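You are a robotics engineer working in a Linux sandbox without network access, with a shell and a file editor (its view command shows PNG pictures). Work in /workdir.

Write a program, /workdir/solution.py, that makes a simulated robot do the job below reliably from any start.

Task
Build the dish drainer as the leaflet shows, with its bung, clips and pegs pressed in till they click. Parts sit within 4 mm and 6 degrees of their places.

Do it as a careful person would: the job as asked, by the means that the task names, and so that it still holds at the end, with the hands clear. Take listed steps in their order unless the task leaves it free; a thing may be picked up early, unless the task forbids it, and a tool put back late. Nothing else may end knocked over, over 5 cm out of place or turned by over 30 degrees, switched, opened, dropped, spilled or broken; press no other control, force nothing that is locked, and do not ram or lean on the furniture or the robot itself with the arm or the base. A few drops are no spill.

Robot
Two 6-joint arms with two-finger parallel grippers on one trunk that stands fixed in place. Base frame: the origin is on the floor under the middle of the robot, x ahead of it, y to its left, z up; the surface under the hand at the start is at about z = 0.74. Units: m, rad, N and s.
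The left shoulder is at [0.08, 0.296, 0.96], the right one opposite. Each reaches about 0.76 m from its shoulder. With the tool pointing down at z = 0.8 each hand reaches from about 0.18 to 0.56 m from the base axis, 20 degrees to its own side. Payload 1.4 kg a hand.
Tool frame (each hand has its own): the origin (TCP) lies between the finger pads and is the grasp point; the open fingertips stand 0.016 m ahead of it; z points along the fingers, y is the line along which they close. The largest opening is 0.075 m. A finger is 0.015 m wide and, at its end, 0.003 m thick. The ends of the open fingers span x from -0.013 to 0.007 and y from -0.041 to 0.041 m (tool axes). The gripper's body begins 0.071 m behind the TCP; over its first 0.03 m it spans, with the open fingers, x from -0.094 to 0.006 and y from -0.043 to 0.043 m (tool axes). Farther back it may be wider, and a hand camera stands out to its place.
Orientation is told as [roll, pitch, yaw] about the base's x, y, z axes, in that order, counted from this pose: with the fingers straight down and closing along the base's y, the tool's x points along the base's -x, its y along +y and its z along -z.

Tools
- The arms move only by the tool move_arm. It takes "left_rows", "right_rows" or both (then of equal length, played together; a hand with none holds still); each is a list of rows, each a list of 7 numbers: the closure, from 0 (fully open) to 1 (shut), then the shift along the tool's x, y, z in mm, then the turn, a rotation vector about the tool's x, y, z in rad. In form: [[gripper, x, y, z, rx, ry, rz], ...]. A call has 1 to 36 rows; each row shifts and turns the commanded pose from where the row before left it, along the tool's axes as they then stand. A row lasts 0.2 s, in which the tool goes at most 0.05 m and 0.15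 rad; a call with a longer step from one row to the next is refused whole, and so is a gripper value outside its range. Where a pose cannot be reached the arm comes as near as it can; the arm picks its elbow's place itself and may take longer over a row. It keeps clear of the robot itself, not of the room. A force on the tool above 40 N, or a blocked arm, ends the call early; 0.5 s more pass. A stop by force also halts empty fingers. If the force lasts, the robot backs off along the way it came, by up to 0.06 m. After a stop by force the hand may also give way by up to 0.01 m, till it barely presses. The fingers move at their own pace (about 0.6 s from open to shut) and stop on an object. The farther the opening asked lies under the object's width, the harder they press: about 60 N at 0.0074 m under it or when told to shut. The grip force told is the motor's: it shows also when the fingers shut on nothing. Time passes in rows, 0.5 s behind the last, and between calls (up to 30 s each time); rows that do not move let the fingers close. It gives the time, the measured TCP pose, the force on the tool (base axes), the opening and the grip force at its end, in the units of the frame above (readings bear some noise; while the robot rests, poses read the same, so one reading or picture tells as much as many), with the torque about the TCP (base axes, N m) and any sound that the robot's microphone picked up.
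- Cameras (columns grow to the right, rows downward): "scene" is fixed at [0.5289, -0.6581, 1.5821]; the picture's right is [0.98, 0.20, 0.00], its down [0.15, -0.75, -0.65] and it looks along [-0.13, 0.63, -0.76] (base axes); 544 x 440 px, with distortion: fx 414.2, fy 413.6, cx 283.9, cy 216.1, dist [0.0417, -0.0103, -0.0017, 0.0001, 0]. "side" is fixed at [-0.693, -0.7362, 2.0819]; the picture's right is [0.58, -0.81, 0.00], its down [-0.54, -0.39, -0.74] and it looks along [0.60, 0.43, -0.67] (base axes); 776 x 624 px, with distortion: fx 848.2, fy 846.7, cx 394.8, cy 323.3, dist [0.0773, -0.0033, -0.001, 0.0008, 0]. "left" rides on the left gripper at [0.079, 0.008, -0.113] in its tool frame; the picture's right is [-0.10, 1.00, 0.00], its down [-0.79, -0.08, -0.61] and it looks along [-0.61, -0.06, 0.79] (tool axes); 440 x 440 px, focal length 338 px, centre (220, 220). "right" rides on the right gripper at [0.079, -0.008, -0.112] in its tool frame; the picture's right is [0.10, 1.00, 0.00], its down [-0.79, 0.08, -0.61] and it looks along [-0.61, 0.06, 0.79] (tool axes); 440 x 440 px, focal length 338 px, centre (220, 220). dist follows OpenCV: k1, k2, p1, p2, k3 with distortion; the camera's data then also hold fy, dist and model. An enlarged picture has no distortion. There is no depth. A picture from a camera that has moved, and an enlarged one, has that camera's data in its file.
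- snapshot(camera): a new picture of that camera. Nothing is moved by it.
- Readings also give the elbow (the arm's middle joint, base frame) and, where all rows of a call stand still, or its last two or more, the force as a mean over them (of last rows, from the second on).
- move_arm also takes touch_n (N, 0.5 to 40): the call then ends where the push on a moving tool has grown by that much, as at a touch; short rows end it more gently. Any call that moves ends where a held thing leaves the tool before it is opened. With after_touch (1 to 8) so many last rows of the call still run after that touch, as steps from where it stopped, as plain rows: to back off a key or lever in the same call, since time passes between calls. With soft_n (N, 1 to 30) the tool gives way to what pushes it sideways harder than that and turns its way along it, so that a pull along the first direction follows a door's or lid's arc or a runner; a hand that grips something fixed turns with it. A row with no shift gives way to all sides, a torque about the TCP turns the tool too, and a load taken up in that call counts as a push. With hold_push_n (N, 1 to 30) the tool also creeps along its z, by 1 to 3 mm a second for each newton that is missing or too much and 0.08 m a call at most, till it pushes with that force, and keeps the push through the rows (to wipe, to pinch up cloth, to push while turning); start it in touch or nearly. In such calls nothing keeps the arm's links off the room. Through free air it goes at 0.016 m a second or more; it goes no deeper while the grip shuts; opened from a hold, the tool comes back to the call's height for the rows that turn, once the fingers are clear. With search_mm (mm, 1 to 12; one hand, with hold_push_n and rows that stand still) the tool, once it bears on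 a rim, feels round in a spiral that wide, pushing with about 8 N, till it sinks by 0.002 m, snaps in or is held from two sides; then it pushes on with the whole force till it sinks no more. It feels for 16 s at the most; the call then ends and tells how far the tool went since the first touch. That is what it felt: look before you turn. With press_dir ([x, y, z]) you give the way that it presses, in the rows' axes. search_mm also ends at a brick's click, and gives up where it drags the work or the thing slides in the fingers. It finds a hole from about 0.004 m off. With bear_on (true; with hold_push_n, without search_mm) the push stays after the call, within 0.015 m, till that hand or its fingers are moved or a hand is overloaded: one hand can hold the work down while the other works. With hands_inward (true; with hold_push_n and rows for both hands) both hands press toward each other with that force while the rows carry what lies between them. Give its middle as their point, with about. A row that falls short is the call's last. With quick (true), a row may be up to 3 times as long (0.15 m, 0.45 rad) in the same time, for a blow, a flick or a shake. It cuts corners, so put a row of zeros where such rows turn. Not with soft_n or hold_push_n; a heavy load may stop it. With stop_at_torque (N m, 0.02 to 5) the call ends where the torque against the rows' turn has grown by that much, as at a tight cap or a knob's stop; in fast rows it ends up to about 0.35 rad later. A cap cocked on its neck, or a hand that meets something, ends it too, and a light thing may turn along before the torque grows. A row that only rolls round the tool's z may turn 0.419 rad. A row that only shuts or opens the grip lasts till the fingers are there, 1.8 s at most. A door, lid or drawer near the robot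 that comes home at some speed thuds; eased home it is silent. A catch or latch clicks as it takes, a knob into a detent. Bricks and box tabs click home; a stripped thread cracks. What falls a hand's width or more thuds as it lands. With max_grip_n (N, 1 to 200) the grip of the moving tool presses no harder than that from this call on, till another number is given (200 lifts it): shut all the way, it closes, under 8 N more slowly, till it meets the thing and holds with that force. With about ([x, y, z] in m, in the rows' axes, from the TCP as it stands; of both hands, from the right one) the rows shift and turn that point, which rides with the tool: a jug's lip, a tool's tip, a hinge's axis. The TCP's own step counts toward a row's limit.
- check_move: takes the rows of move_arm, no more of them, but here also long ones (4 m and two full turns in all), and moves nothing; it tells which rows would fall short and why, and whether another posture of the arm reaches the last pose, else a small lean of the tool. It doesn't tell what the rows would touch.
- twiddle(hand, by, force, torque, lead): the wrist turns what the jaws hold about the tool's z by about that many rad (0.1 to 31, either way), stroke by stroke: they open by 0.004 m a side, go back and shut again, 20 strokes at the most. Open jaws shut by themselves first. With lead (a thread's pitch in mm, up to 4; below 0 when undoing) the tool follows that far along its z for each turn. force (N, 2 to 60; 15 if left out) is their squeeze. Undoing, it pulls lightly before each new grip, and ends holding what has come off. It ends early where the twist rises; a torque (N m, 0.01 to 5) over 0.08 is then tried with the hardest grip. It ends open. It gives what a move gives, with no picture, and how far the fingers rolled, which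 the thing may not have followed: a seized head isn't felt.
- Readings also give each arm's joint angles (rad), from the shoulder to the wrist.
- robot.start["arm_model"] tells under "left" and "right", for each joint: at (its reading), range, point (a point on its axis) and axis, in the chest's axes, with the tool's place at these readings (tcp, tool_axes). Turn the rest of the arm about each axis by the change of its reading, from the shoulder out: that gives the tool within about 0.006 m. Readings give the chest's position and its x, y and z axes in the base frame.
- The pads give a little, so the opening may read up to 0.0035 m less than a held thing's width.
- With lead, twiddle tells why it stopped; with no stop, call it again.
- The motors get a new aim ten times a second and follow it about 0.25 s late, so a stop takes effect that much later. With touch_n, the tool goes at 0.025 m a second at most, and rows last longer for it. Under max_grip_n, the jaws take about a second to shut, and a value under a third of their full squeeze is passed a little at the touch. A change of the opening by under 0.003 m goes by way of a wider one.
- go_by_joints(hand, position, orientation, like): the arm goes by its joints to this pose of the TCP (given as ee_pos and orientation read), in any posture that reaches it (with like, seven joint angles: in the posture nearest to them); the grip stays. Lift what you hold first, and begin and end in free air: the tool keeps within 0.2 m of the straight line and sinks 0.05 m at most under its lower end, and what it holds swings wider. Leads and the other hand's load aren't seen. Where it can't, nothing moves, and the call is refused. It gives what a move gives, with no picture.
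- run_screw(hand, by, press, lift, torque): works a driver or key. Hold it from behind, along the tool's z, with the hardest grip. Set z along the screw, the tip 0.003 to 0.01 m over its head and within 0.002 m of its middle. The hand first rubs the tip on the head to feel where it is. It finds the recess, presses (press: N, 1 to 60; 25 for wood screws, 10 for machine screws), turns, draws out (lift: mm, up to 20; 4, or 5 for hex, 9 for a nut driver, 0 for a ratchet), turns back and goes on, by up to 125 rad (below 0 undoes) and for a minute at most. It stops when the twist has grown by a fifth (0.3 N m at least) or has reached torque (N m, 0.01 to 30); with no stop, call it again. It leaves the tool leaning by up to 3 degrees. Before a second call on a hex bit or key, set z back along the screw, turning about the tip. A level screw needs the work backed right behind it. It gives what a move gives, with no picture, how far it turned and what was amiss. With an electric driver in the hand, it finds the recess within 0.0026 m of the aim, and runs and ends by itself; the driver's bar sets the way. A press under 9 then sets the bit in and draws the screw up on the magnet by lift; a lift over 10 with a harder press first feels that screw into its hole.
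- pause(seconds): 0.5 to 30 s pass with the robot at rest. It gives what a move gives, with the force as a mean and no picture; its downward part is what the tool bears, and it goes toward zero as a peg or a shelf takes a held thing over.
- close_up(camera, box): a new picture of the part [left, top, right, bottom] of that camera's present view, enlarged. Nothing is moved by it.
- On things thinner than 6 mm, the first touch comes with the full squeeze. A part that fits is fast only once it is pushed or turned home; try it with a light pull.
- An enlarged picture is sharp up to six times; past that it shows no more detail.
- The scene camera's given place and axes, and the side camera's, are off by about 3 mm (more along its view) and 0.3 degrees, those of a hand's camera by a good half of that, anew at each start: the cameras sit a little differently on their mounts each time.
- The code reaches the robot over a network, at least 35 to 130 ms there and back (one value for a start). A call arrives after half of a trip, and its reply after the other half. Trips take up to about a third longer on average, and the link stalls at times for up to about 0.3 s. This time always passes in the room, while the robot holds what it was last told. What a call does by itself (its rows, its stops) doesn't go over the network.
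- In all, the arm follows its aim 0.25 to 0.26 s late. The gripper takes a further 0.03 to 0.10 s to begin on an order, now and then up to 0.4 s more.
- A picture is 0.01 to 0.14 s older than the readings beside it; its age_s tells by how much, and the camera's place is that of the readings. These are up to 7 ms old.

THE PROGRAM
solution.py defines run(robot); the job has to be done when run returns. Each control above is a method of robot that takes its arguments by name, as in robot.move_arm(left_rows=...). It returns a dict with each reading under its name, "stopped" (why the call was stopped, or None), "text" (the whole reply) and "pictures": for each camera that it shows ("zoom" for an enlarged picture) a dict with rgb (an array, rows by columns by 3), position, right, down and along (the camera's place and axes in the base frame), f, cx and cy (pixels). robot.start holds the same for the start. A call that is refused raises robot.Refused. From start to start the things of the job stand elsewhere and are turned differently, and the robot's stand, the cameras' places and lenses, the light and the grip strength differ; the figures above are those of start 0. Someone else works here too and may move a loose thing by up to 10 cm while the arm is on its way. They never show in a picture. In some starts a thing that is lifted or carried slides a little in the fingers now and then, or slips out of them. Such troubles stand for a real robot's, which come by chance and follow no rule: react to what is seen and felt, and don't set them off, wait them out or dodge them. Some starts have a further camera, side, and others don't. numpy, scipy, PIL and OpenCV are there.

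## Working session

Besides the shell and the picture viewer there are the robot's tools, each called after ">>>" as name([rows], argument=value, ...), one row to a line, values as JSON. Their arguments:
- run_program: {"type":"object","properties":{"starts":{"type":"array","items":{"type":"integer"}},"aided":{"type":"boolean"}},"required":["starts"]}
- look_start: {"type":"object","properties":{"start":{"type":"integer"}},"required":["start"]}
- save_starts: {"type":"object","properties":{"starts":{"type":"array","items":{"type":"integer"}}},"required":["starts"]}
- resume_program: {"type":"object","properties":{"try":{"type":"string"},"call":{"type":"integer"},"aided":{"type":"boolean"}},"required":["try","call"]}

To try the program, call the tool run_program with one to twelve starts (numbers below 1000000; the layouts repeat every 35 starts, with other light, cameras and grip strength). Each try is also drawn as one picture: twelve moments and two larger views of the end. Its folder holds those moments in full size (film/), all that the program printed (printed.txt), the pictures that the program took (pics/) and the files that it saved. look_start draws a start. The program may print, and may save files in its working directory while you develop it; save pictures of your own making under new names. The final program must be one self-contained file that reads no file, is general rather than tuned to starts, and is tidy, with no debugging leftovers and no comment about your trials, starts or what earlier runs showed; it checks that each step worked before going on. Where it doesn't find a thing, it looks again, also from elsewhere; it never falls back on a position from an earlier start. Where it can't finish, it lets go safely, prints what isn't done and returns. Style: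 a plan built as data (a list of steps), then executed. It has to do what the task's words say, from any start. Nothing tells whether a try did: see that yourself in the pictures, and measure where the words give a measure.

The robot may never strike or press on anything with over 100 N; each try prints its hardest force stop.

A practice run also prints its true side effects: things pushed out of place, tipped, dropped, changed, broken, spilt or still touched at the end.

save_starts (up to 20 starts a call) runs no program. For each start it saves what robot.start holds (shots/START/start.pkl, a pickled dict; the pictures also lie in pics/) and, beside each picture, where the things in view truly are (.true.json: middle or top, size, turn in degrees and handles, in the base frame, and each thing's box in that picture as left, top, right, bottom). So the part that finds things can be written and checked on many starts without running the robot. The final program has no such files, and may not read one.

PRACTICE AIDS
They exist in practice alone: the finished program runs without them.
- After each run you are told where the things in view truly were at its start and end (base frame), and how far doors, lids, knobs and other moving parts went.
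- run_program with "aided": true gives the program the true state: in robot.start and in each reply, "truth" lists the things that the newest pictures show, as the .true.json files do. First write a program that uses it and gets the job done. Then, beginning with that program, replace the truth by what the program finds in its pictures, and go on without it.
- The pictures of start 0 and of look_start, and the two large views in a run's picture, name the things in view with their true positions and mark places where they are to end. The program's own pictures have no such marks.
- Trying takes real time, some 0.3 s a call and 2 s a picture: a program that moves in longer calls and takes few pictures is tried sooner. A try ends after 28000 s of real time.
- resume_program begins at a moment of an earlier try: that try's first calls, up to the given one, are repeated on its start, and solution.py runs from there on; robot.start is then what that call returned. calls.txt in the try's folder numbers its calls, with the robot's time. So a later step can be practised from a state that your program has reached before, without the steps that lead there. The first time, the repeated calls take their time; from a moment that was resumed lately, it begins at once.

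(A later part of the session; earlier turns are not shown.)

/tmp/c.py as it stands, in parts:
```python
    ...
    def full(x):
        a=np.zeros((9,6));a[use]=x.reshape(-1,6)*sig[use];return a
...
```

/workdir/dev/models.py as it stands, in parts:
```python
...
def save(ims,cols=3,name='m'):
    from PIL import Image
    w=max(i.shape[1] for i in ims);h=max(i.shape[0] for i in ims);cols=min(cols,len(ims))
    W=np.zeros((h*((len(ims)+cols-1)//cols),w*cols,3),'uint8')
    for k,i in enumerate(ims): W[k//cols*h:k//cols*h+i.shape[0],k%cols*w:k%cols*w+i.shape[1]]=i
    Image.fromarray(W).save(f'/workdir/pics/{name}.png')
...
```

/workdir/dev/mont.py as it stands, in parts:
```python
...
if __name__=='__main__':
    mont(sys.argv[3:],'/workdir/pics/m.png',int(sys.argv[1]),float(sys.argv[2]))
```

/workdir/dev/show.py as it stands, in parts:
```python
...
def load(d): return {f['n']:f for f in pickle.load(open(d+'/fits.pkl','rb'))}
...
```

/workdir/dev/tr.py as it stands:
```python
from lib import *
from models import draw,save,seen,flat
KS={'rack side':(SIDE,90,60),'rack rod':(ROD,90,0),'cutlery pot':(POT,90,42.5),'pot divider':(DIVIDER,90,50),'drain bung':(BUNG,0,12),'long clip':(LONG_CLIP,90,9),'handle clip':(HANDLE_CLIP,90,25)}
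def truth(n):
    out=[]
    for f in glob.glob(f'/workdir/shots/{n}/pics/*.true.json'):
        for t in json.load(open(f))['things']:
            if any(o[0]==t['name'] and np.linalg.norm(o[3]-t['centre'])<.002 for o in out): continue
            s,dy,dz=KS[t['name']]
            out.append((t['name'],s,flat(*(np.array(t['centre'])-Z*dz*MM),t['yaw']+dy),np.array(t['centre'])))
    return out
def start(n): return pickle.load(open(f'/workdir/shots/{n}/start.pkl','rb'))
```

```bash
cd /workdir; cat src/l_hands.py src/m_job.py; cat dev/devrun.py dev/lib.py dev/sum.sh dev/lg.sh dev/show.py dev/t_plan.py dev/t_why.py dev/ed.py
```

```text
# ---------------------------------------------------------------- taking things and putting them in place

class Lost(Trouble):
    """A thing is not where it was believed to be."""

    def __init__(self, thing, where):
        super().__init__("the %s is not %s" % (thing.kind.name, where))
        self.thing = thing


class Slid(Trouble):
    """A part is still held, but not as before."""


def posture(arm, tool):
    postures, room = arm.hand.joints_for(tool[None])
    if room[0] < 0.02:
        raise Trouble("out of the %s arm's reach" % arm.name)
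    return postures[0]


def grasp(cell, thing, hold):
    """Close the fingers on a thing, looking at it on the way."""
    arm = hold.arm
    arm.set_gap(hold.opening)
    travel(cell, arm, posture(arm, hold.tool(thing.place, Access.HOVER)))
    thing.loosen(thing.looseness(1.5, 1))
    if not cell.look(arm.camera, [thing], tries=3):
        raise Lost(thing, "where it was")
    arm.settle(hold.tool(thing.place, 28 * MM), hold.way(hold.tool(thing.place)))
    for _ in range(3):
        arm.glide(hold.tool(thing.place), pace=8 * MM, kept=0.8, learn=0.5)
        if not cell.look(arm.camera, [thing]):
            raise Lost(thing, "between the fingers")
        say('at grip',tw(difference(arm.hand.place,hold.tool(thing.place))))
        if distance(arm.hand.place, hold.tool(thing.place)) < 2.5 * MM:
            break
    arm.set_gap(0)
    say('closed gap %.1f'%(arm.gap*1e3),arm.reply[arm.name+'_grasp_force'],tw(difference(arm.hand.place,hold.tool(thing.place))))
    if not -4.5 * MM < arm.gap - hold.grip.width < 2 * MM:
        arm.set_gap(hold.opening)
        raise Lost(thing, "gripped")
    tool = nudged(hold.grip.place, difference(hold.tool(thing.place), arm.hand.place) * [1, 0, 1, 0, 1, 0])
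    thing.reset(arm.hand, inverse(tool), np.zeros((6, 6)))
    thing.loosen(thing.looseness(np.array([1.5, 5, 1.5]), np.array([6, 1.5, 6])))
    arm.held, arm.grip, arm.dropped = thing, hold.grip, False


def check_hold(cell, arm):
    """Measure how a part lies in the fingers, in which it may have slid or turned."""
    thing = arm.held
    if arm.empty or not (cell.look(arm.camera, [thing], tries=3) or any(cell.refind(camera, thing, 9, 14) for camera in (arm.camera, *cell.cameras))):
        raise Lost(thing, "in the hand")
    say('in hand',tw(difference(arm.grip.place,inverse(arm.held.local))),'gap %.1f'%(arm.gap*1e3))


def pick(cell, thing, hold):
    """Take a thing and lift it clear of what it stood in."""
    grasp(cell, thing, hold)
    hold.arm.shift(Z * (thing.kind.sunk + 20 * MM), pace=8 * MM, learn=0)
    check_hold(cell, hold.arm)


def hand_over(cell, place, give, take):
    giver, thing = give.arm, give.arm.held
    travel(cell, giver, posture(giver, give.tool(place)))
    check_hold(cell, giver)
    grasp(cell, thing, replace(take, twin=inverse(give.twin) @ take.twin))
    giver.set_gap(give.opening)
    giver.held = None
    giver.shift(-giver.hand.place[:3, 2] * Access.HOVER, pace=10 * MM)
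    thing.loosen(thing.looseness(1, 1))
    check_hold(cell, take.arm)


class Placing:
    """Puts the part that an arm holds into a step's seat."""

    def __init__(self, cell, arm, step):
        self.cell, self.arm, self.step, self.thing, self.kind = cell, arm, step, arm.held, arm.held.kind
        grip = replace(arm.grip, place=inverse(self.thing.local))
        self.hold = Access(Space(cell, arm, [cell.other(arm)]), self.kind, step.place(cell), [grip], seat=not step.on_table).hold(0)
        if not self.hold:
            raise Trouble("no way to seat the %s as it is held" % self.kind.name)

    def st(self,n): say(n,tw(self.misfit),'F',self.arm.force)

    def tool(self, height, twist=np.zeros(6)):
        """The tool's pose with the part above its seat, and shifted and tilted by a twist."""
        return nudged(self.step.place(self.cell), twist + np.r_[Z * height, 0, 0, 0]) @ self.hold.twin @ inverse(self.thing.local)

    @property
    def misfit(self):
        """How far the part is off its seat: a twist in the seat's axes."""
        return difference(self.step.place(self.cell), self.thing.place @ inverse(self.hold.twin))

    def watch(self, sure=0.45 * MM):
        """Measure the part and what is to carry it, with one camera after another till both are known well enough."""
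        cell, step, thing, seen = self.cell, self.step, self.thing, []
        points = np.vstack([thing.corners, apply(step.place(cell), thing.shape.frame)])
        points = np.vstack([points + d * 0.04 for d in (X, -X, Y, -Y)])
        witnesses = [] if step.on_table else list(dict.fromkeys([step.stand or cell.tray, *step.carriers(cell)]))
        if self.arm.held:
            thing.loosen(thing.looseness(0.5, 0.6))
        for camera in (self.arm.camera, *cell.cameras):
            seen += cell.look(camera, witnesses + [thing], points)
            doubt = max(np.diag(cell.belief.doubt(thing, carrier)[1])[:2].max() for carrier in step.carriers(cell))
            placed = step.on_table or any(witness in seen for witness in witnesses)
            if thing in seen and placed and (np.sqrt(doubt) < sure or step.on_table or camera is not self.arm.camera):
                break
        if not placed:
            raise Lost(witnesses[0], "where it was")
        return thing in seen

    def line_up(self, twist, within):
        """Bring the part to just above its seat, judged by the cameras."""
        for attempt in range(4):
            self.arm.settle(self.tool(self.step.depth + 7 * MM, twist), -Z)
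            if not self.watch():
                check_hold(self.cell, self.arm)
                raise Slid("the %s has moved in the fingers" % self.kind.name)
            self.st('line up')
            if abs(self.misfit - twist)[:2].max() < within + 0.2 * MM * attempt:
                break

    def drop_in(self):
        self.line_up(np.zeros(6), 3 * MM if self.step.on_table else 0.7 * MM)
        self.arm.shift(-Z * self.misfit[2], pace=4 * MM, kept=0.9, learn=0)
        self.arm.push(-Z * 4)

    def slant_in(self):
        """Let one edge dip in first, draw it against the seat's wall, and right the part there."""
        arm, depth, (ways, twists) = self.arm, self.step.depth, zip(*self.kind.slants())
        postures, room = arm.hand.joints_for(np.array([self.tool(depth, twist) for twist in twists]))
        clear = Space(self.cell, arm).clearance(postures, arm.gap, 8 * MM)
        outward = np.sign(np.array(ways)[:, 1] * self.step.hosts[0].seat[1, 3]) if self.kind.straddles else 0
        best = np.argmax(np.minimum(room / 0.15, clear / (8 * MM)) * (1 + 0.4 * outward) + 0.01 * room)
        twist, draw = twists[best], self.step.place(self.cell)[:3, :3] @ ways[best]
        self.line_up(twist, 1.0 * MM)
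        arm.glide(self.tool(depth - MM, twist), pace=3 * MM, kept=0.9, learn=0)
        arm.push(-Z * 2); self.st('rest')
        arm.push(draw * 4 - Z * 2, self.tool(depth - MM, twist * [0, 0, 0, 1, 1, 1]), 5); self.st('drawn')
        arm.push(draw * 3 - Z * (0 if self.kind.straddles else 3), self.tool(depth - 4 * MM), 6); self.st('righted')
        if self.kind.straddles:
            if outward[best] < 0:
                arm.push(-draw * 3, rows=8)
            self.set_upright(depth - 4 * MM)
        arm.push(-Z * 4, self.tool(0, self.upright), 4 + int(depth / (6 * MM)))

    @property
    def upright(self):
        """The twist from a clip's seat to where that seat is when its side does not lean."""
        return difference(self.step.place(self.cell), self.step.plumb(self.cell)) * [0, 1, 0, 1, 0, 0] * self.kind.straddles

    def set_upright(self, height):
        """With a clip's legs astride a side, bring that side upright: a leaning one jams the rods."""
        self.arm.push(np.zeros(3), self.tool(height, self.upright), 5)
        for attempt in range(3):
            self.arm.hand.moved(self.arm.hand.q, 0.3)
            self.cell.sway(1)
            self.watch(sure=1); self.st('upright'); say(tw(self.misfit-self.upright))
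            if (abs(self.misfit - self.upright)[:2] < np.array([0.7, 1.0]) * MM).all():
                break
            self.arm.glide(self.tool(height, self.upright), pace=3 * MM, kept=0.9, learn=0.5)

    def seat(self):
        """Gives whether the part has gone home."""
        arm, step, robot = self.arm, self.step, self.cell.robot
        travel(self.cell, arm, posture(arm, self.tool(step.depth + 20 * MM)))
        robot.clicked, straddles = False, self.kind.straddles and not step.on_table
        for attempt in range(4):
            self.thing.loosen(self.thing.looseness(0.3, 0.3))
            self.watch(sure=0)
            checkpoint(self.cell,'lined up')
            self.slant_in() if straddles or (attempt and any(self.kind.slant)) else self.drop_in()
            self.st('down')
            for force in (8, 12, 16, 21, 27) if step.clicks else ():
                if robot.clicked or abs(self.misfit[:2]).max() > 7 * MM or (force > 8 and self.misfit[2] > max(step.depth - 4 * MM, 4.5 * MM)):
                    break
                arm.push(-Z * force); self.st('push %d'%force)
            sunk = self.misfit[2] < 3.5 * MM
            arm.push(-Z * 1.5, rows=4)
            self.cell.sway(0.5 * bool(step.hosts))
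            if robot.clicked if step.clicks else sunk:
                return True
            arm.glide(self.tool(step.depth + 12 * MM), pace=6 * MM, learn=0)
        return False

    def let_go(self):
        """Gives whether the part then sits in its seat."""
        cell, arm, thing, step = self.cell, self.arm, self.thing, self.step
        carrier = step.carriers(cell)[0]
        arm.set_gap(self.hold.opening)
        arm.held = None
        thing.reset(carrier, inverse(carrier.place) @ step.place(cell) @ self.hold.twin, np.zeros((6, 6)))
        arm.shift(-self.hold.way(arm.hand.place) * Access.HOVER, pace=8 * MM, learn=0)
        thing.fitted = step.clicks and cell.robot.clicked
        thing.loosen(thing.looseness(*(0.4, 0.4) if thing.fitted else (2, 2)))
        seen = self.watch(sure=0); self.st('left')
        seated = thing.fitted or (seen and not step.clicks and np.linalg.norm(self.misfit[:3]) < 3.5 * MM)
        thing.rename(inverse(self.hold.twin))
        if len(step.hosts) > 1:
            thing.hand_to(cell.tray)
        return seated


def put(cell, arm, step):
    """Seat what an arm holds, and let go of it."""
    for _ in range(3):
        try:
            placing = Placing(cell, arm, step)
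            home = placing.seat()
            break
        except Slid:
            home = False
    if not home:
        raise Trouble("the %s does not go in" % step.part)
    if not placing.let_go():
        raise Lost(placing.thing, "in its seat")
    if not step.stand:
        play = spread(np.array([0.5, 1.5 if step.part == "rod" else 0.4, 0.4]), np.array([1, 0.2, 0.3]))
        carrier = step.carriers(cell)[0]
        cell.belief.learn(placing.thing, carrier, inverse(carrier.place) @ step.place(cell), np.linalg.inv(play))

# ---------------------------------------------------------------- carrying out the plan

def advance(cell, step, later):
    """Bring a part to a step's seat, or to where the other hand can take it on."""
    move = Planner(cell, step, later).move()
    if not move:
        raise Trouble("no %s is within reach" % step.part)
    thing, arm = move.thing, move.take.arm
    say('=====',tag(thing),arm.name,'cost %.1f'%move.cost,((move.take.grip.place@PAD)[:3,3]*1e3).round(),'lean %.0f'%(np.arccos(-move.take.tool(thing.place)[2,2])/DEG),'relay' if move.goal is not step else 'handover' if move.meeting else '')
    park(cell, cell.other(arm), [thing.middle, move.goal.place(cell)[:3, 3]])
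    pick(cell, thing, move.take)
    if move.meeting:
        hand_over(cell, *move.meeting)
        park(cell, arm, [step.place(cell)[:3, 3]])
        arm = cell.other(arm)
    put(cell, arm, move.goal)
    if move.goal is step:
        step.thing, thing.fitted = thing, True


def set_aside(cell, arm):
    """Put down what an arm holds: in a free place of its own if it can, else flat on the table."""
    thing = arm.held
    stops = [Step(name, local, stand=fixture) for name, fixture, local in stocked(cell) if name == thing.kind.name and fixture.known
             and all(distance(other.place, fixture.place @ local) > 0.02 for other in cell.things if other.kind is thing.kind)]
    for stop in (free_patches(cell, thing)[:40:4] if thing.kind.stands else []) + stops:
        try:
            return put(cell, arm, stop)
        except Lost:
            break
        except Trouble:
            arm.anchor()
    if arm.held and not arm.empty:
        lay_down(cell, arm)
    arm.held, thing.known = None, False


def lay_down(cell, arm):
    """Lower what an arm holds onto a free patch of the table till it touches, and let go."""
    for stop in free_patches(cell, arm.held)[:60]:
        tool = pose(stop.place(cell)[:3, 3] + Z * 0.14, arm.hand.place[:3, :3])
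        postures, room = arm.hand.joints_for(np.array([tool, shifted(tool, -Z * 0.13)]))
        if room.min() > 0.05:
            travel(cell, arm, postures[0])
            break
    arm.shift(-Z * (arm.hand.place[2, 3] - TABLE_Z), pace=5 * MM, touch_n=6)
    arm.set_gap(min(arm.gap + 0.02, arm.OPEN))


def withdraw(cell, lost=None):
    """Get both hands empty and out of the way."""
    for arm in cell.arms:
        arm.anchor()
        if arm.held and arm.empty:
            arm.held.hand_to(cell.table)
            arm.held.known, arm.held = False, None
        elif arm.held is lost and lost:
            lay_down(cell, arm)
            lost.hand_to(cell.table)
            arm.held = None
        elif arm.held:
            set_aside(cell, arm)
    if lost:
        lost.known = False
    for arm in cell.arms:
        arm.anchor()
        park(cell, arm)


def carry_out(cell, step, later):
    """Do one step. After a mishap, clear the hands, look anew for what is amiss, and try again."""
    troubles = []
    while not step.thing:
        try:
            advance(cell, step, later)
        except Trouble as trouble:
            say('TROUBLE',trouble); checkpoint(cell,'trouble')
            troubles.append(trouble)
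            if len(troubles) > 5:
                raise
            withdraw(cell, getattr(trouble, "thing", None))
            take_stock(cell, step.part)
        checkpoint(cell,'done')


def run(robot):
    cell, plan = Cell(robot), leaflet()
    try:
        survey(cell)
        for number, step in enumerate(plan):
            carry_out(cell, step, plan[number + 1:])
    except Trouble as trouble:
        print("Stopped: %s." % trouble)
    try:
        withdraw(cell)
    except Trouble as trouble:
        print("The hands are not clear: %s." % trouble)
    undone = [step.part for step in plan if not step.thing]
    print("Not fitted: %s." % ", ".join(undone) if undone else "The dish drainer is built.")
import lib
from lib import *
from models import draw
import traceback,io
from PIL import Image
G=lib.__dict__
STATE=dict(n=0,calls=0,truth={},fits=[],verb=True)
def tag(thing): return thing.kind.name.replace(' ','_')+str(STATE['cell'].stock[thing.kind.name].index(thing))
def say(*a): print('[%d]'%STATE['calls'],*a,file=STATE['log'],flush=True)
G['say']=say; G['tag']=tag; G['print']=say
def tw(d): return '%s %s'%((d[:3]*1e3).round(1),(d[3:]/DEG).round(1))
G['tw']=tw
class Spy:
    def __init__(s,robot): s._r=robot; s.start=robot.start; s.Refused=robot.Refused
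    def __getattr__(s,name):
        f=getattr(s._r,name)
        def call(**k):
            r=f(**k); STATE['calls']+=1
            if r.get('truth'): STATE['truth']=r['truth']
            if name=='move_arm':
                odd=[l for l in r['text'].split('\n') if l and not l.startswith(('left_','right_','chest','clock')) and 'joints allow' not in l]
                if odd: say('   >>',[o.replace('the force on the tool changed by as much as was asked; the commanded pose now lies on the row\'s line, as far along as the tool got','touch') for o in odd])
            return r
        return call
_fit=Cell.fit
def fit(self,camera,view,thing,*a,**k):
    rel,cov=self.belief.doubt(thing,camera); f=_fit(self,camera,view,thing,*a,**k); STATE['n']+=1; n=STATE['n']
    d=difference(rel,f.place)
    say('  fit',n,camera.name,tag(thing),'%.2f'%f.score,f.count,'sur %.1f'%f.surprise,tw(d))
    oth=[(s.__dict__.setdefault('label',None),p) for s,p in self.backdrop(camera,thing)]
    if not hasattr(view,'id'):
        view.id='%s/v/%04d.jpg'%(os.getcwd(),n); view.id='v/%04d.png'%n; Image.fromarray(np.clip(view.image,0,255).astype('uint8')).save(view.id,compress_level=1); view.id=n
    STATE['fits'].append(dict(n=n,call=STATE['calls'],view=view.id,f=view.f,centre=view.centre,cam=camera.name,camplace=camera.place,kind=thing.kind.name,tag=tag(thing),rel=rel,cov=cov,place=f.place,score=f.score,others=oth,held=isinstance(thing.parent,Hand),fitted=thing.fitted))
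    return f
Cell.fit=fit
_like=Cell.likeness
def like(self,*a):
    r=_like(self,*a); say('     likeness %.2f'%r); return r
Cell.likeness=like
for _k,_v in list(G.items()):
    if isinstance(_v,Shape): _v.label=_k
for _s in (-1,1): FINGERS[_s].label=_s
class P(pickle.Pickler):
    def persistent_id(s,o):
        if isinstance(o,Spy): return ('robot',0)
        if isinstance(o,Kind): return ('kind',o.name)
        if isinstance(o,Shape) and getattr(o,'label',None) is not None: return ('shape',o.label)
class U(pickle.Unpickler):
    def persistent_load(s,i):
        return STATE.get('robot') if i[0]=='robot' else KINDS[i[1]] if i[0]=='kind' else FINGERS[i[1]] if i[1] in (-1,1) else G[i[1]]
def checkpoint(cell,note=''):
    P(open('ck%04d.pkl'%STATE['calls'],'wb')).dump((cell,STATE['n'])); say('CHECKPOINT',note)
G['checkpoint']=checkpoint
def restore(run,call):
    d='/workdir/runs/'+run if os.path.isdir('/workdir/runs/'+run) else sorted(glob.glob('/workdir/runs/%s*'%run))[-1]
    cell,STATE['n']=U(open(d+'/ck%04d.pkl'%call,'rb')).load(); STATE['calls']=call; STATE['cell']=cell
    for t in cell.things: t.shape=t.kind.shape
    for a in cell.arms: a.__dict__.setdefault('adrift',False); a.__dict__.setdefault('dropped',False)
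    if not hasattr(cell,'robot'):
        cell.robot=Link(STATE['robot']) if STATE.get('robot') else None
        for o in cell.arms+cell.cameras+[a.camera for a in cell.arms]: o.robot=cell.robot
        for t in cell.stock['peg']:
            if t.parent is cell.holder: t.reset(cell.holder,at_mm(min(HOLDER_PEGS,key=lambda x:abs(x*MM-t.local[0,3])),-70,11),spread(.5,.5))
    for a,b in zip(getattr(cell,'plan',()),leaflet()): a.seat=b.seat; a.__dict__.setdefault('stand',None)
    return cell
def report(cell):
    for t in cell.things:
        say(tag(t),(t.middle*1e3).round(1),'yaw %.1f'%(heading(t.place)/DEG),'tilt %.1f'%(np.arccos(min(1,t.place[2,2]))/DEG))
    say('missing',[tag(t) for g in cell.stock.values() for t in g if not t.known])
def plan(cell):
    if not hasattr(cell,'plan'): cell.plan=leaflet()
    return cell.plan
def wrap(body=None,resume=None):
    if body is None: return lambda b: wrap(b,resume)
    def run(robot):
        os.makedirs('v',exist_ok=True); STATE['log']=open('log.txt','w'); t0=time.time()
        STATE['robot']=Spy(robot)
        cell=STATE['cell']=restore(*resume) if resume else Cell(STATE['robot'])
        try: body(cell)
        except Exception: traceback.print_exc(-2,file=STATE['log']); print(traceback.format_exc().split('\n')[-2])
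        pickle.dump(STATE['fits'],open('fits.pkl','wb'))
        pickle.dump(dict(things=[(t.kind.name,t.place) for t in cell.things],room=[p for s,p in cell.room],
            hands=[(a.hand.errors,a.hand.foot.local) for a in cell.arms]),open('cell.pkl','wb'))
        checkpoint(cell,'end')
        say('real time %.0f cpu %.0f'%(time.time()-t0,time.process_time()))
    return run
def truths(*names,zmin=0):
    T=STATE['truth']; T=T.get('things',[]) if isinstance(T,dict) else T
    return ' '.join('%s%s/%s'%(t['name'].split()[-1][0],np.round(np.array(t['centre'])*1e3).astype(int).tolist(),t['tilt']) for t in T if any(n in t['name'] for n in names) and t['centre'][2]>zmin).replace(', ',',')
def job(cell,fresh=True,until=None):
    PL=plan(cell)
    try:
        if fresh: survey(cell)
        for i,step in enumerate(PL):
            if step.part==until: return
            carry_out(cell,step,PL[i+1:])
    except Trouble as e: say('GAVE UP',e); checkpoint(cell,'gave up')
    withdraw(cell)
    say('UNDONE',[s.part for s in PL if not s.thing])
import glob,pickle,sys,time,json,os
_src=os.environ.get('SRC','/workdir/src')
for _f in sorted(glob.glob(_src+'/*.py')):
    exec(compile(open(_f).read(),_f,'exec'),globals())
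np.set_printoptions(precision=4,suppress=True,linewidth=170)
#!/bin/bash
# sum.sh RUN: troubles and sounds per start
for d in $(ls -d /workdir/runs/${1}_* | sort -V); do echo "## ${d##*_} $(tail -1 $d/log.txt)"
grep -a "TROUBLE\|GAVE\|missing\|Error\|>>" $d/log.txt | grep -v "heard: snap'\]$\|missing \[\]" | sed -e 's/   >> //; s/TROUBLE/T:/' | awk '{k=$0; sub(/^[^ ]* /,"",k); if(seen[k]++<1) print}' | cut -c1-${2:-150}; done
#!/bin/bash
# lg.sh RUN from to [f|a]
if [ "$4" = a ]; then sed -e 's/  */ /g; s/\[ /[/g; s/ \]/]/g; s/\. / /g; s/\.\]/]/g' /workdir/runs/$1/log.txt; else /workdir/dev/log.sh $1 $4; fi | awk -F'[][]' -v a=$2 -v b=$3 '$2>=a && $2<=b' | grep -v "CHECKPOINT" | sed -e 's/ F \[.*//'
"""show.py RUN cols scale n n n : overlays of logged fits"""
from lib import *
from models import draw,save
from PIL import Image
import lib
def rundir(r): return '/workdir/runs/'+r if r and os.path.isdir('/workdir/runs/'+r) else sorted(glob.glob('/workdir/runs/%s*'%(r if r!='last' else '')))[-1]
def load(d): return {f['n']:f for f in pickle.load(open(d+'/fits.pkl','rb'))}
def viewof(d,f): return View(np.array(Image.open(d+'/v/%04d.png'%f['view'])).astype(np.float32),f['f'],f['centre'],f['camplace'])
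def others(f): return [(FINGERS[l] if l in(-1,1) else lib.__dict__[l],p) for l,p in f['others'] if l is not None]
if __name__=='__main__':
    d=rundir(sys.argv[1]); F=load(d); ims=[]; sc=float(sys.argv[3])
    for n in sys.argv[4:]:
        f=F[int(n.rstrip('r'))]; v=viewof(d,f); sh=KINDS[f['kind']].shape
        img=cv2.resize((255*(v.image/255)**.75).astype('uint8'),None,fx=sc,fy=sc,interpolation=cv2.INTER_AREA if sc<1 else cv2.INTER_CUBIC)
        if not n.endswith('r'): draw(v,[(sh,f['place'])]+others(f),img=img,scale=sc,most=700)
        cv2.putText(img,'%s %s %.2f'%(n,f['tag'],f['score']),(4,14),0,.45,(255,255,0)); ims.append(img)
    save(ims,int(sys.argv[2]))
from devrun import *
STATE['log']=sys.stdout
for run in sys.argv[1:]:
    d=sorted(glob.glob('/workdir/runs/%s*'%run))[-1]; ck=sorted(glob.glob(d+'/ck*'))[0]
    cell=restore(run,int(ck[-8:-4])); print(run,cell.tray.place[:3,3]); PL=leaflet()
    for i,step in enumerate(PL):
        while not step.thing:
            t0=time.time(); m=Planner(cell,step,PL[i+1:]).move()
            def hs(h,p): return '%s %s lean %.0f open %.0f'%(h.arm.name[0],((h.grip.place@PAD)[:3,3]*1e3).round(),np.arccos(-h.tool(p)[2,2])/DEG,h.opening*1e3)
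            if not m: print('  ',step.part,'NONE'); t=[t for t in cell.stock[step.part] if not t.fitted][0]; goal=step; t.known=True
            else:
                t,goal=m.thing,m.goal
                if m.cost>3 or time.time()-t0>3: print('  ',tag(t),'%.1f'%m.cost,hs(m.take,t.place),'' if goal is step else 'via %s'%goal.place(cell)[:3,3],*([m.meeting[0][:3,3]]+[hs(h,m.meeting[0]) for h in m.meeting[1:]] if m.meeting else []),'%.1fs'%(time.time()-t0))
            t.reset(cell.table,inverse(cell.table.place)@goal.place(cell),spread(1,1))
            if goal is step: t.fitted=True; step.thing=t
from devrun import *
STATE['log']=sys.stdout
run=sys.argv[1]; upto=int(sys.argv[2]); ai=int(sys.argv[3])
d=sorted(glob.glob('/workdir/runs/%s*'%run))[-1]; ck=sorted(glob.glob(d+'/ck*'))[0]
cell=restore(run,int(ck[-8:-4])); P_=leaflet()
for step in P_[:upto]:
    t=[t for t in cell.stock[step.part] if not t.fitted][0]
    t.reset(cell.table,inverse(cell.table.place)@step.place(cell),spread(1,1)); t.fitted=t.known=True; step.thing=t
step=P_[upto]; kind=KINDS[step.part]; arm=cell.arms[ai]; sp=Space(cell,arm,[cell.other(arm)]); A=Access(sp,kind,step.place(cell))
print(step.part,step.place(cell)[:3,3])
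for g,grip in enumerate(kind.grips):
    for t in np.argsort(A.costs[g])[:int(sys.argv[4])]:
        if np.isfinite(A.costs[g,t]):
            tool=A.tools[g,t]; q,room=arm.hand.joints_for(tool[None]); body=arm.body(q,grip.width+.011)
            print((grip.place@PAD)[:3,3]*1e3,'z',tool[:3,2].round(2),'cost %.1f room %.2f'%(A.costs[g,t],room[0]),[round(sp.gaps(s,p,.02)[0]*1e3) for s,p in body])
def rep(f,*pairs):
    f='/workdir/'+f; s=open(f).read()
    for a,b in zip(pairs[::2],pairs[1::2]):
        assert s.count(a)==1,(f,s.count(a),a)
        s=s.replace(a,b)
    open(f,'w').write(s)
def between(f,a,b,new):
    f='/workdir/'+f; s=open(f).read(); i=s.index(a); j=s.index(b,i+1) if b else len(s)
    open(f,'w').write(s[:i]+new+s[j:])
```

```bash
cd /workdir; ls runs | tail -14; ls runs/023_start3 | head -30; ls shots | head -40; du -sh runs; df -h /workdir | tail -1
```

```text
019_start0
020_start0
021_start0
022_start0
023_start1
023_start10
023_start2
023_start3
023_start4
023_start5
023_start6
023_start7
023_start8
023_start9
calls.txt
cell.pkl
ck0069.pkl
film
film.png
fits.pkl
log.txt
pics
printed.txt
solution.py
v
0
1
10
11
2
3
4
5
6
7
8
9
7.9G	runs
/dev/vda        252G  9.3G   72G  12% /
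```

View /workdir/start0/pics/000_scene.png

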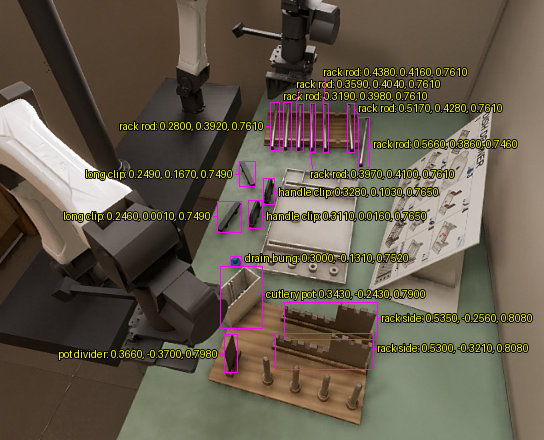

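>>> save_starts(starts=[12,13,14,15,16,17,18,19,20,21,22,23])

```text
shots/12: start.pkl, pics/000_scene.true.json, pics/000_right.true.json, pics/000_left.true.json, pics/000_side.true.json
shots/13: start.pkl, pics/000_scene.true.json, pics/000_right.true.json, pics/000_left.true.json, pics/000_side.true.json
shots/14: start.pkl, pics/000_scene.true.json, pics/000_right.true.json, pics/000_left.true.json, pics/000_side.true.json
shots/15: start.pkl, pics/000_scene.true.json, pics/000_right.true.json, pics/000_left.true.json, pics/000_side.true.json
shots/16: start.pkl, pics/000_scene.true.json, pics/000_right.true.json, pics/000_left.true.json, pics/000_side.true.json
shots/17: start.pkl, pics/000_scene.true.json, pics/000_right.true.json, pics/000_left.true.json, pics/000_side.true.json
shots/18: start.pkl, pics/000_scene.true.json, pics/000_right.true.json, pics/000_left.true.json, pics/000_side.true.json
shots/19: start.pkl, pics/000_scene.true.json, pics/000_right.true.json, pics/000_left.true.json, pics/000_side.true.json
shots/20: start.pkl, pics/000_scene.true.json, pics/000_right.true.json, pics/000_left.true.json, pics/000_side.true.json
shots/21: start.pkl, pics/000_scene.true.json, pics/000_right.true.json, pics/000_left.true.json, pics/000_side.true.json
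shots/22: start.pkl, pics/000_scene.true.json, pics/000_right.true.json, pics/000_left.true.json, pics/000_side.true.json
shots/23: start.pkl, pics/000_scene.true.json, pics/000_right.true.json, pics/000_left.true.json, pics/000_side.true.json
```

```bash
cd /workdir; ls shots/3 shots/3/pics; head -c 900 shots/3/pics/000_scene.true.json; echo; cat dev/t_find.py dev/cmp.py dev/log.sh
```

```text
shots/3:
pics
start.pkl

shots/3/pics:
000_left.json
000_left.png
000_left.true.json
000_right.json
000_right.png
000_right.true.json
000_scene.json
000_scene.png
000_scene.true.json
000_side.json
000_side.png
000_side.true.json
{"time_s": 0.0, "things": [{"name": "rack side", "centre": [0.54, -0.215, 0.808], "size": [0.008, 0.18, 0.12], "yaw": -90.0, "tilt": 0, "foot_top_z": [0.748, 0.868], "box": [319, 98, 378, 153]}, {"name": "rack side", "centre": [0.54, -0.28, 0.808], "size": [0.008, 0.18, 0.12], "yaw": -90.0, "tilt": 0, "foot_top_z": [0.748, 0.868], "box": [331, 84, 389, 138]}, {"name": "rack rod", "centre": [0.48, 0.402, 0.761], "size": [0.231, 0.013, 0.013], "yaw": -94.0, "tilt": 8, "foot_top_z": [0.754, 0.768], "box": [193, 289, 262, 371]}, {"name": "rack rod", "centre": [0.52, 0.4, 0.761], "size": [0.231, 0.013, 0.013], "yaw": -94.0, "tilt": 8, "foot_top_z": [0.754, 0.768], "box": [179, 275, 255, 358]}, {"name": "rack rod", "centre": [0.56, 0.397, 0.761], "size": [0.231, 0.013, 0.013], "yaw": -94.0, "tilt": 8, "foot_top_z": [0.754, 0.768], "box": [164, 265, 241, 347]}, {"name": "rack rod", "centre": [0
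from tr import *
def sought(v,maps,shape,mat,yaws,z,step,pitch,least,rim,top=4,lo=(.15,-.65),hi=(.85,.65)):
    lo,hi=np.array(lo),np.array(hi)
    s=Search(v,maps[mat]*2-1,(lo+hi)/2,(hi-lo)/2,z+shape.middle[2],step)
    sp=s.spots(pitch,least)
    f=s.best(shape,[flat(x,y,z,a) for x,y in sp for a in yaws],pitch*.6,rim)
    f.sort(key=lambda a:-a[0]); out=[]
    for sc,p in f:
        if all(np.linalg.norm(p[:3,3]-q[:3,3])>.03 or abs(rotvec(p[:3,:3].T@q[:3,:3])[2])>.4 for _,q in out): out.append((sc,p))
        if len(out)==top: break
    return out,len(sp)
if __name__=='__main__':
  ims=[];res={}
  for n in map(int,sys.argv[1:]):
    v=View.of(start(n)['pictures']['scene']); maps=colour_maps(v); img=None; res[n]={}
    for name,shape,mat,yaws in (('tray',TRAY,'plastic',range(-30,31,5)),('holder',HOLDER,'wood',range(-30,31,5)),('cradle',CRADLE,'wood',range(-40,41,5)),('leaflet',LEAFLET,'plastic',range(-40,41,5))):
        t=time.time(); c,ns=sought(v,maps,shape,mat,yaws,.74,.005,.15,.008,.015,hi=(.95,.65))
        fs=[Fit(v,seen(v,[(shape,p),(TABLE,pose([0,0,.74]))]),spread(np.array([6,6,3]),np.array([.3,.3,3]))) for sc,p in c]
        k=int(np.argmax([f.score+sc for f,(sc,p) in zip(fs,c)])); P=v.place@fs[k].place; res[n][name]=P
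        print(n,name,ns,' '.join('%.2f/%.2f'%(sc,f.score) for f,(sc,p) in zip(fs,c)),P[:3,3].round(3),round(heading(P)/DEG),'%.1fs'%(time.time()-t))
        img=draw(v,[(shape,fs[k].place)],img=img)
    s=Search(v,maps['table'],(.55,0),np.array([.5,.9]),.74,.005)
    ys=np.flatnonzero((s.flat>.6).sum(1)>25)*.005-.9; xs=np.flatnonzero((s.flat>.6).sum(0)>40)*.005+.05
    print('   table',xs[[0,-1]],ys[[0,-1]])
    ims.append(img[40:400,60:500])
  save(ims,4); pickle.dump(res,open('fix.pkl','wb'))
from tr import *
M={'rack side':'side','rack rod':'rod','cutlery pot':'pot','pot divider':'divider','drain bung':'bung','long clip':'long clip','handle clip':'handle clip'}
for d in sorted(glob.glob('/workdir/runs/*'))[-int(sys.argv[1]):]:
    n=int(d.split('start')[-1])%35; C=pickle.load(open(d+'/cell.pkl','rb')); T=truth(n)
    E=[(k,apply(p,KINDS[k].shape.middle[None])[0]) for k,p in C['things'] if k in M.values()]
    D=[]
    for k,p in E:
        c=[t[3] for t in T if M[t[0]]==k]
        D.append(min((p-x for x in c),key=np.linalg.norm) if c else np.zeros(3))
    m=np.median(D,0); L=open(d+'/log.txt').read().strip().split('\n')
    print(d[-12:],'gauge',(m*1e3).round(1),'odd',[(k,((x-m)*1e3).round().tolist()) for (k,p),x in zip(E,D) if np.linalg.norm(x-m)>.004],[l for l in L if 'missing' in l],L[-1])
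#!/bin/bash
# log.sh [run] [f]: log without fits (f: with poor fits)
d=/workdir/runs/$1; [ -n "$1" -a -d "$d" ] || d=$(ls -d /workdir/runs/${1}* | tail -1)
awk -v F="$2" '!($2=="fit" && (F=="" || $7==0 || ($6>0.5 && $9<3))) && $2!="likeness" && $0!~/~~~|\^\^|lined up/' $d/log.txt | sed -e 's/  */ /g; s/\[ /[/g; s/ \]/]/g; s/\. / /g; s/\.\]/]/g; s/-0\([] ]\)/0\1/g' | cut -c1-170
```

```bash
cd /workdir; cat dev/tr.py; cat > dev/t_lay.py <<'E'
from tr import *
ims=[]
for n in map(int,sys.argv[1:]):
    img=np.full((260,420,3),255,'uint8')
    P=lambda x,y:(int(210-y*330),int(260-(x-0.05)*330))
    for r in (0.56,0.65):
        for s in (1,-1): cv2.circle(img,P(0.08,s*.296),int(r*330),(220,220,220),1)
    seen={}
    for f in glob.glob('/workdir/shots/%d/pics/*.true.json'%n):
        for t in json.load(open(f))['things']: seen[tuple(t['centre'])]=t
    odd=[]
    for c,t in seen.items():
        col={'rack side':(120,70,20),'rack rod':(120,120,120),'cutlery pot':(200,160,0),'pot divider':(200,0,200),'drain bung':(0,0,255),'long clip':(0,0,0),'handle clip':(255,0,0)}.get(t['name'],(0,160,0))
        a=t['yaw']*DEG; u=np.array([np.cos(a),np.sin(a)]); v=np.array([-u[1],u[0]])
        pts=[P(*(np.array(c[:2])+i*u*t['size'][0]/2+j*v*t['size'][1]/2)) for i,j in((1,1),(1,-1),(-1,-1),(-1,1))]
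        cv2.polylines(img,[np.array(pts)],True,col,1)
        if t['name']=='rack rod' and abs(c[2]-.761)>.001: odd.append('%.0f'%(c[2]*1e3))
    cv2.putText(img,'%d n=%d '%(n,len(seen))+' '.join(odd),(4,14),0,.45,(0,0,0)); ims.append(img)
W=4; 
while len(ims)%W: ims.append(ims[0]*0+255)
from PIL import Image
Image.fromarray(np.vstack([np.hstack(ims[i:i+W]) for i in range(0,len(ims),W)])).save('/workdir/pics/m.png')
E
cd dev; python t_lay.py $(seq 0 23)
```

```text
from lib import *
from models import draw,save,seen,flat
KS={'rack side':(SIDE,90,60),'rack rod':(ROD,90,0),'cutlery pot':(POT,90,42.5),'pot divider':(DIVIDER,90,50),'drain bung':(BUNG,0,12),'long clip':(LONG_CLIP,90,9),'handle clip':(HANDLE_CLIP,90,25)}
def truth(n):
    out=[]
    for f in glob.glob(f'/workdir/shots/{n}/pics/*.true.json'):
        for t in json.load(open(f))['things']:
            if any(o[0]==t['name'] and np.linalg.norm(o[3]-t['centre'])<.002 for o in out): continue
            s,dy,dz=KS[t['name']]
            out.append((t['name'],s,flat(*(np.array(t['centre'])-Z*dz*MM),t['yaw']+dy),np.array(t['centre'])))
    return out
def start(n): return pickle.load(open(f'/workdir/shots/{n}/start.pkl','rb'))
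```

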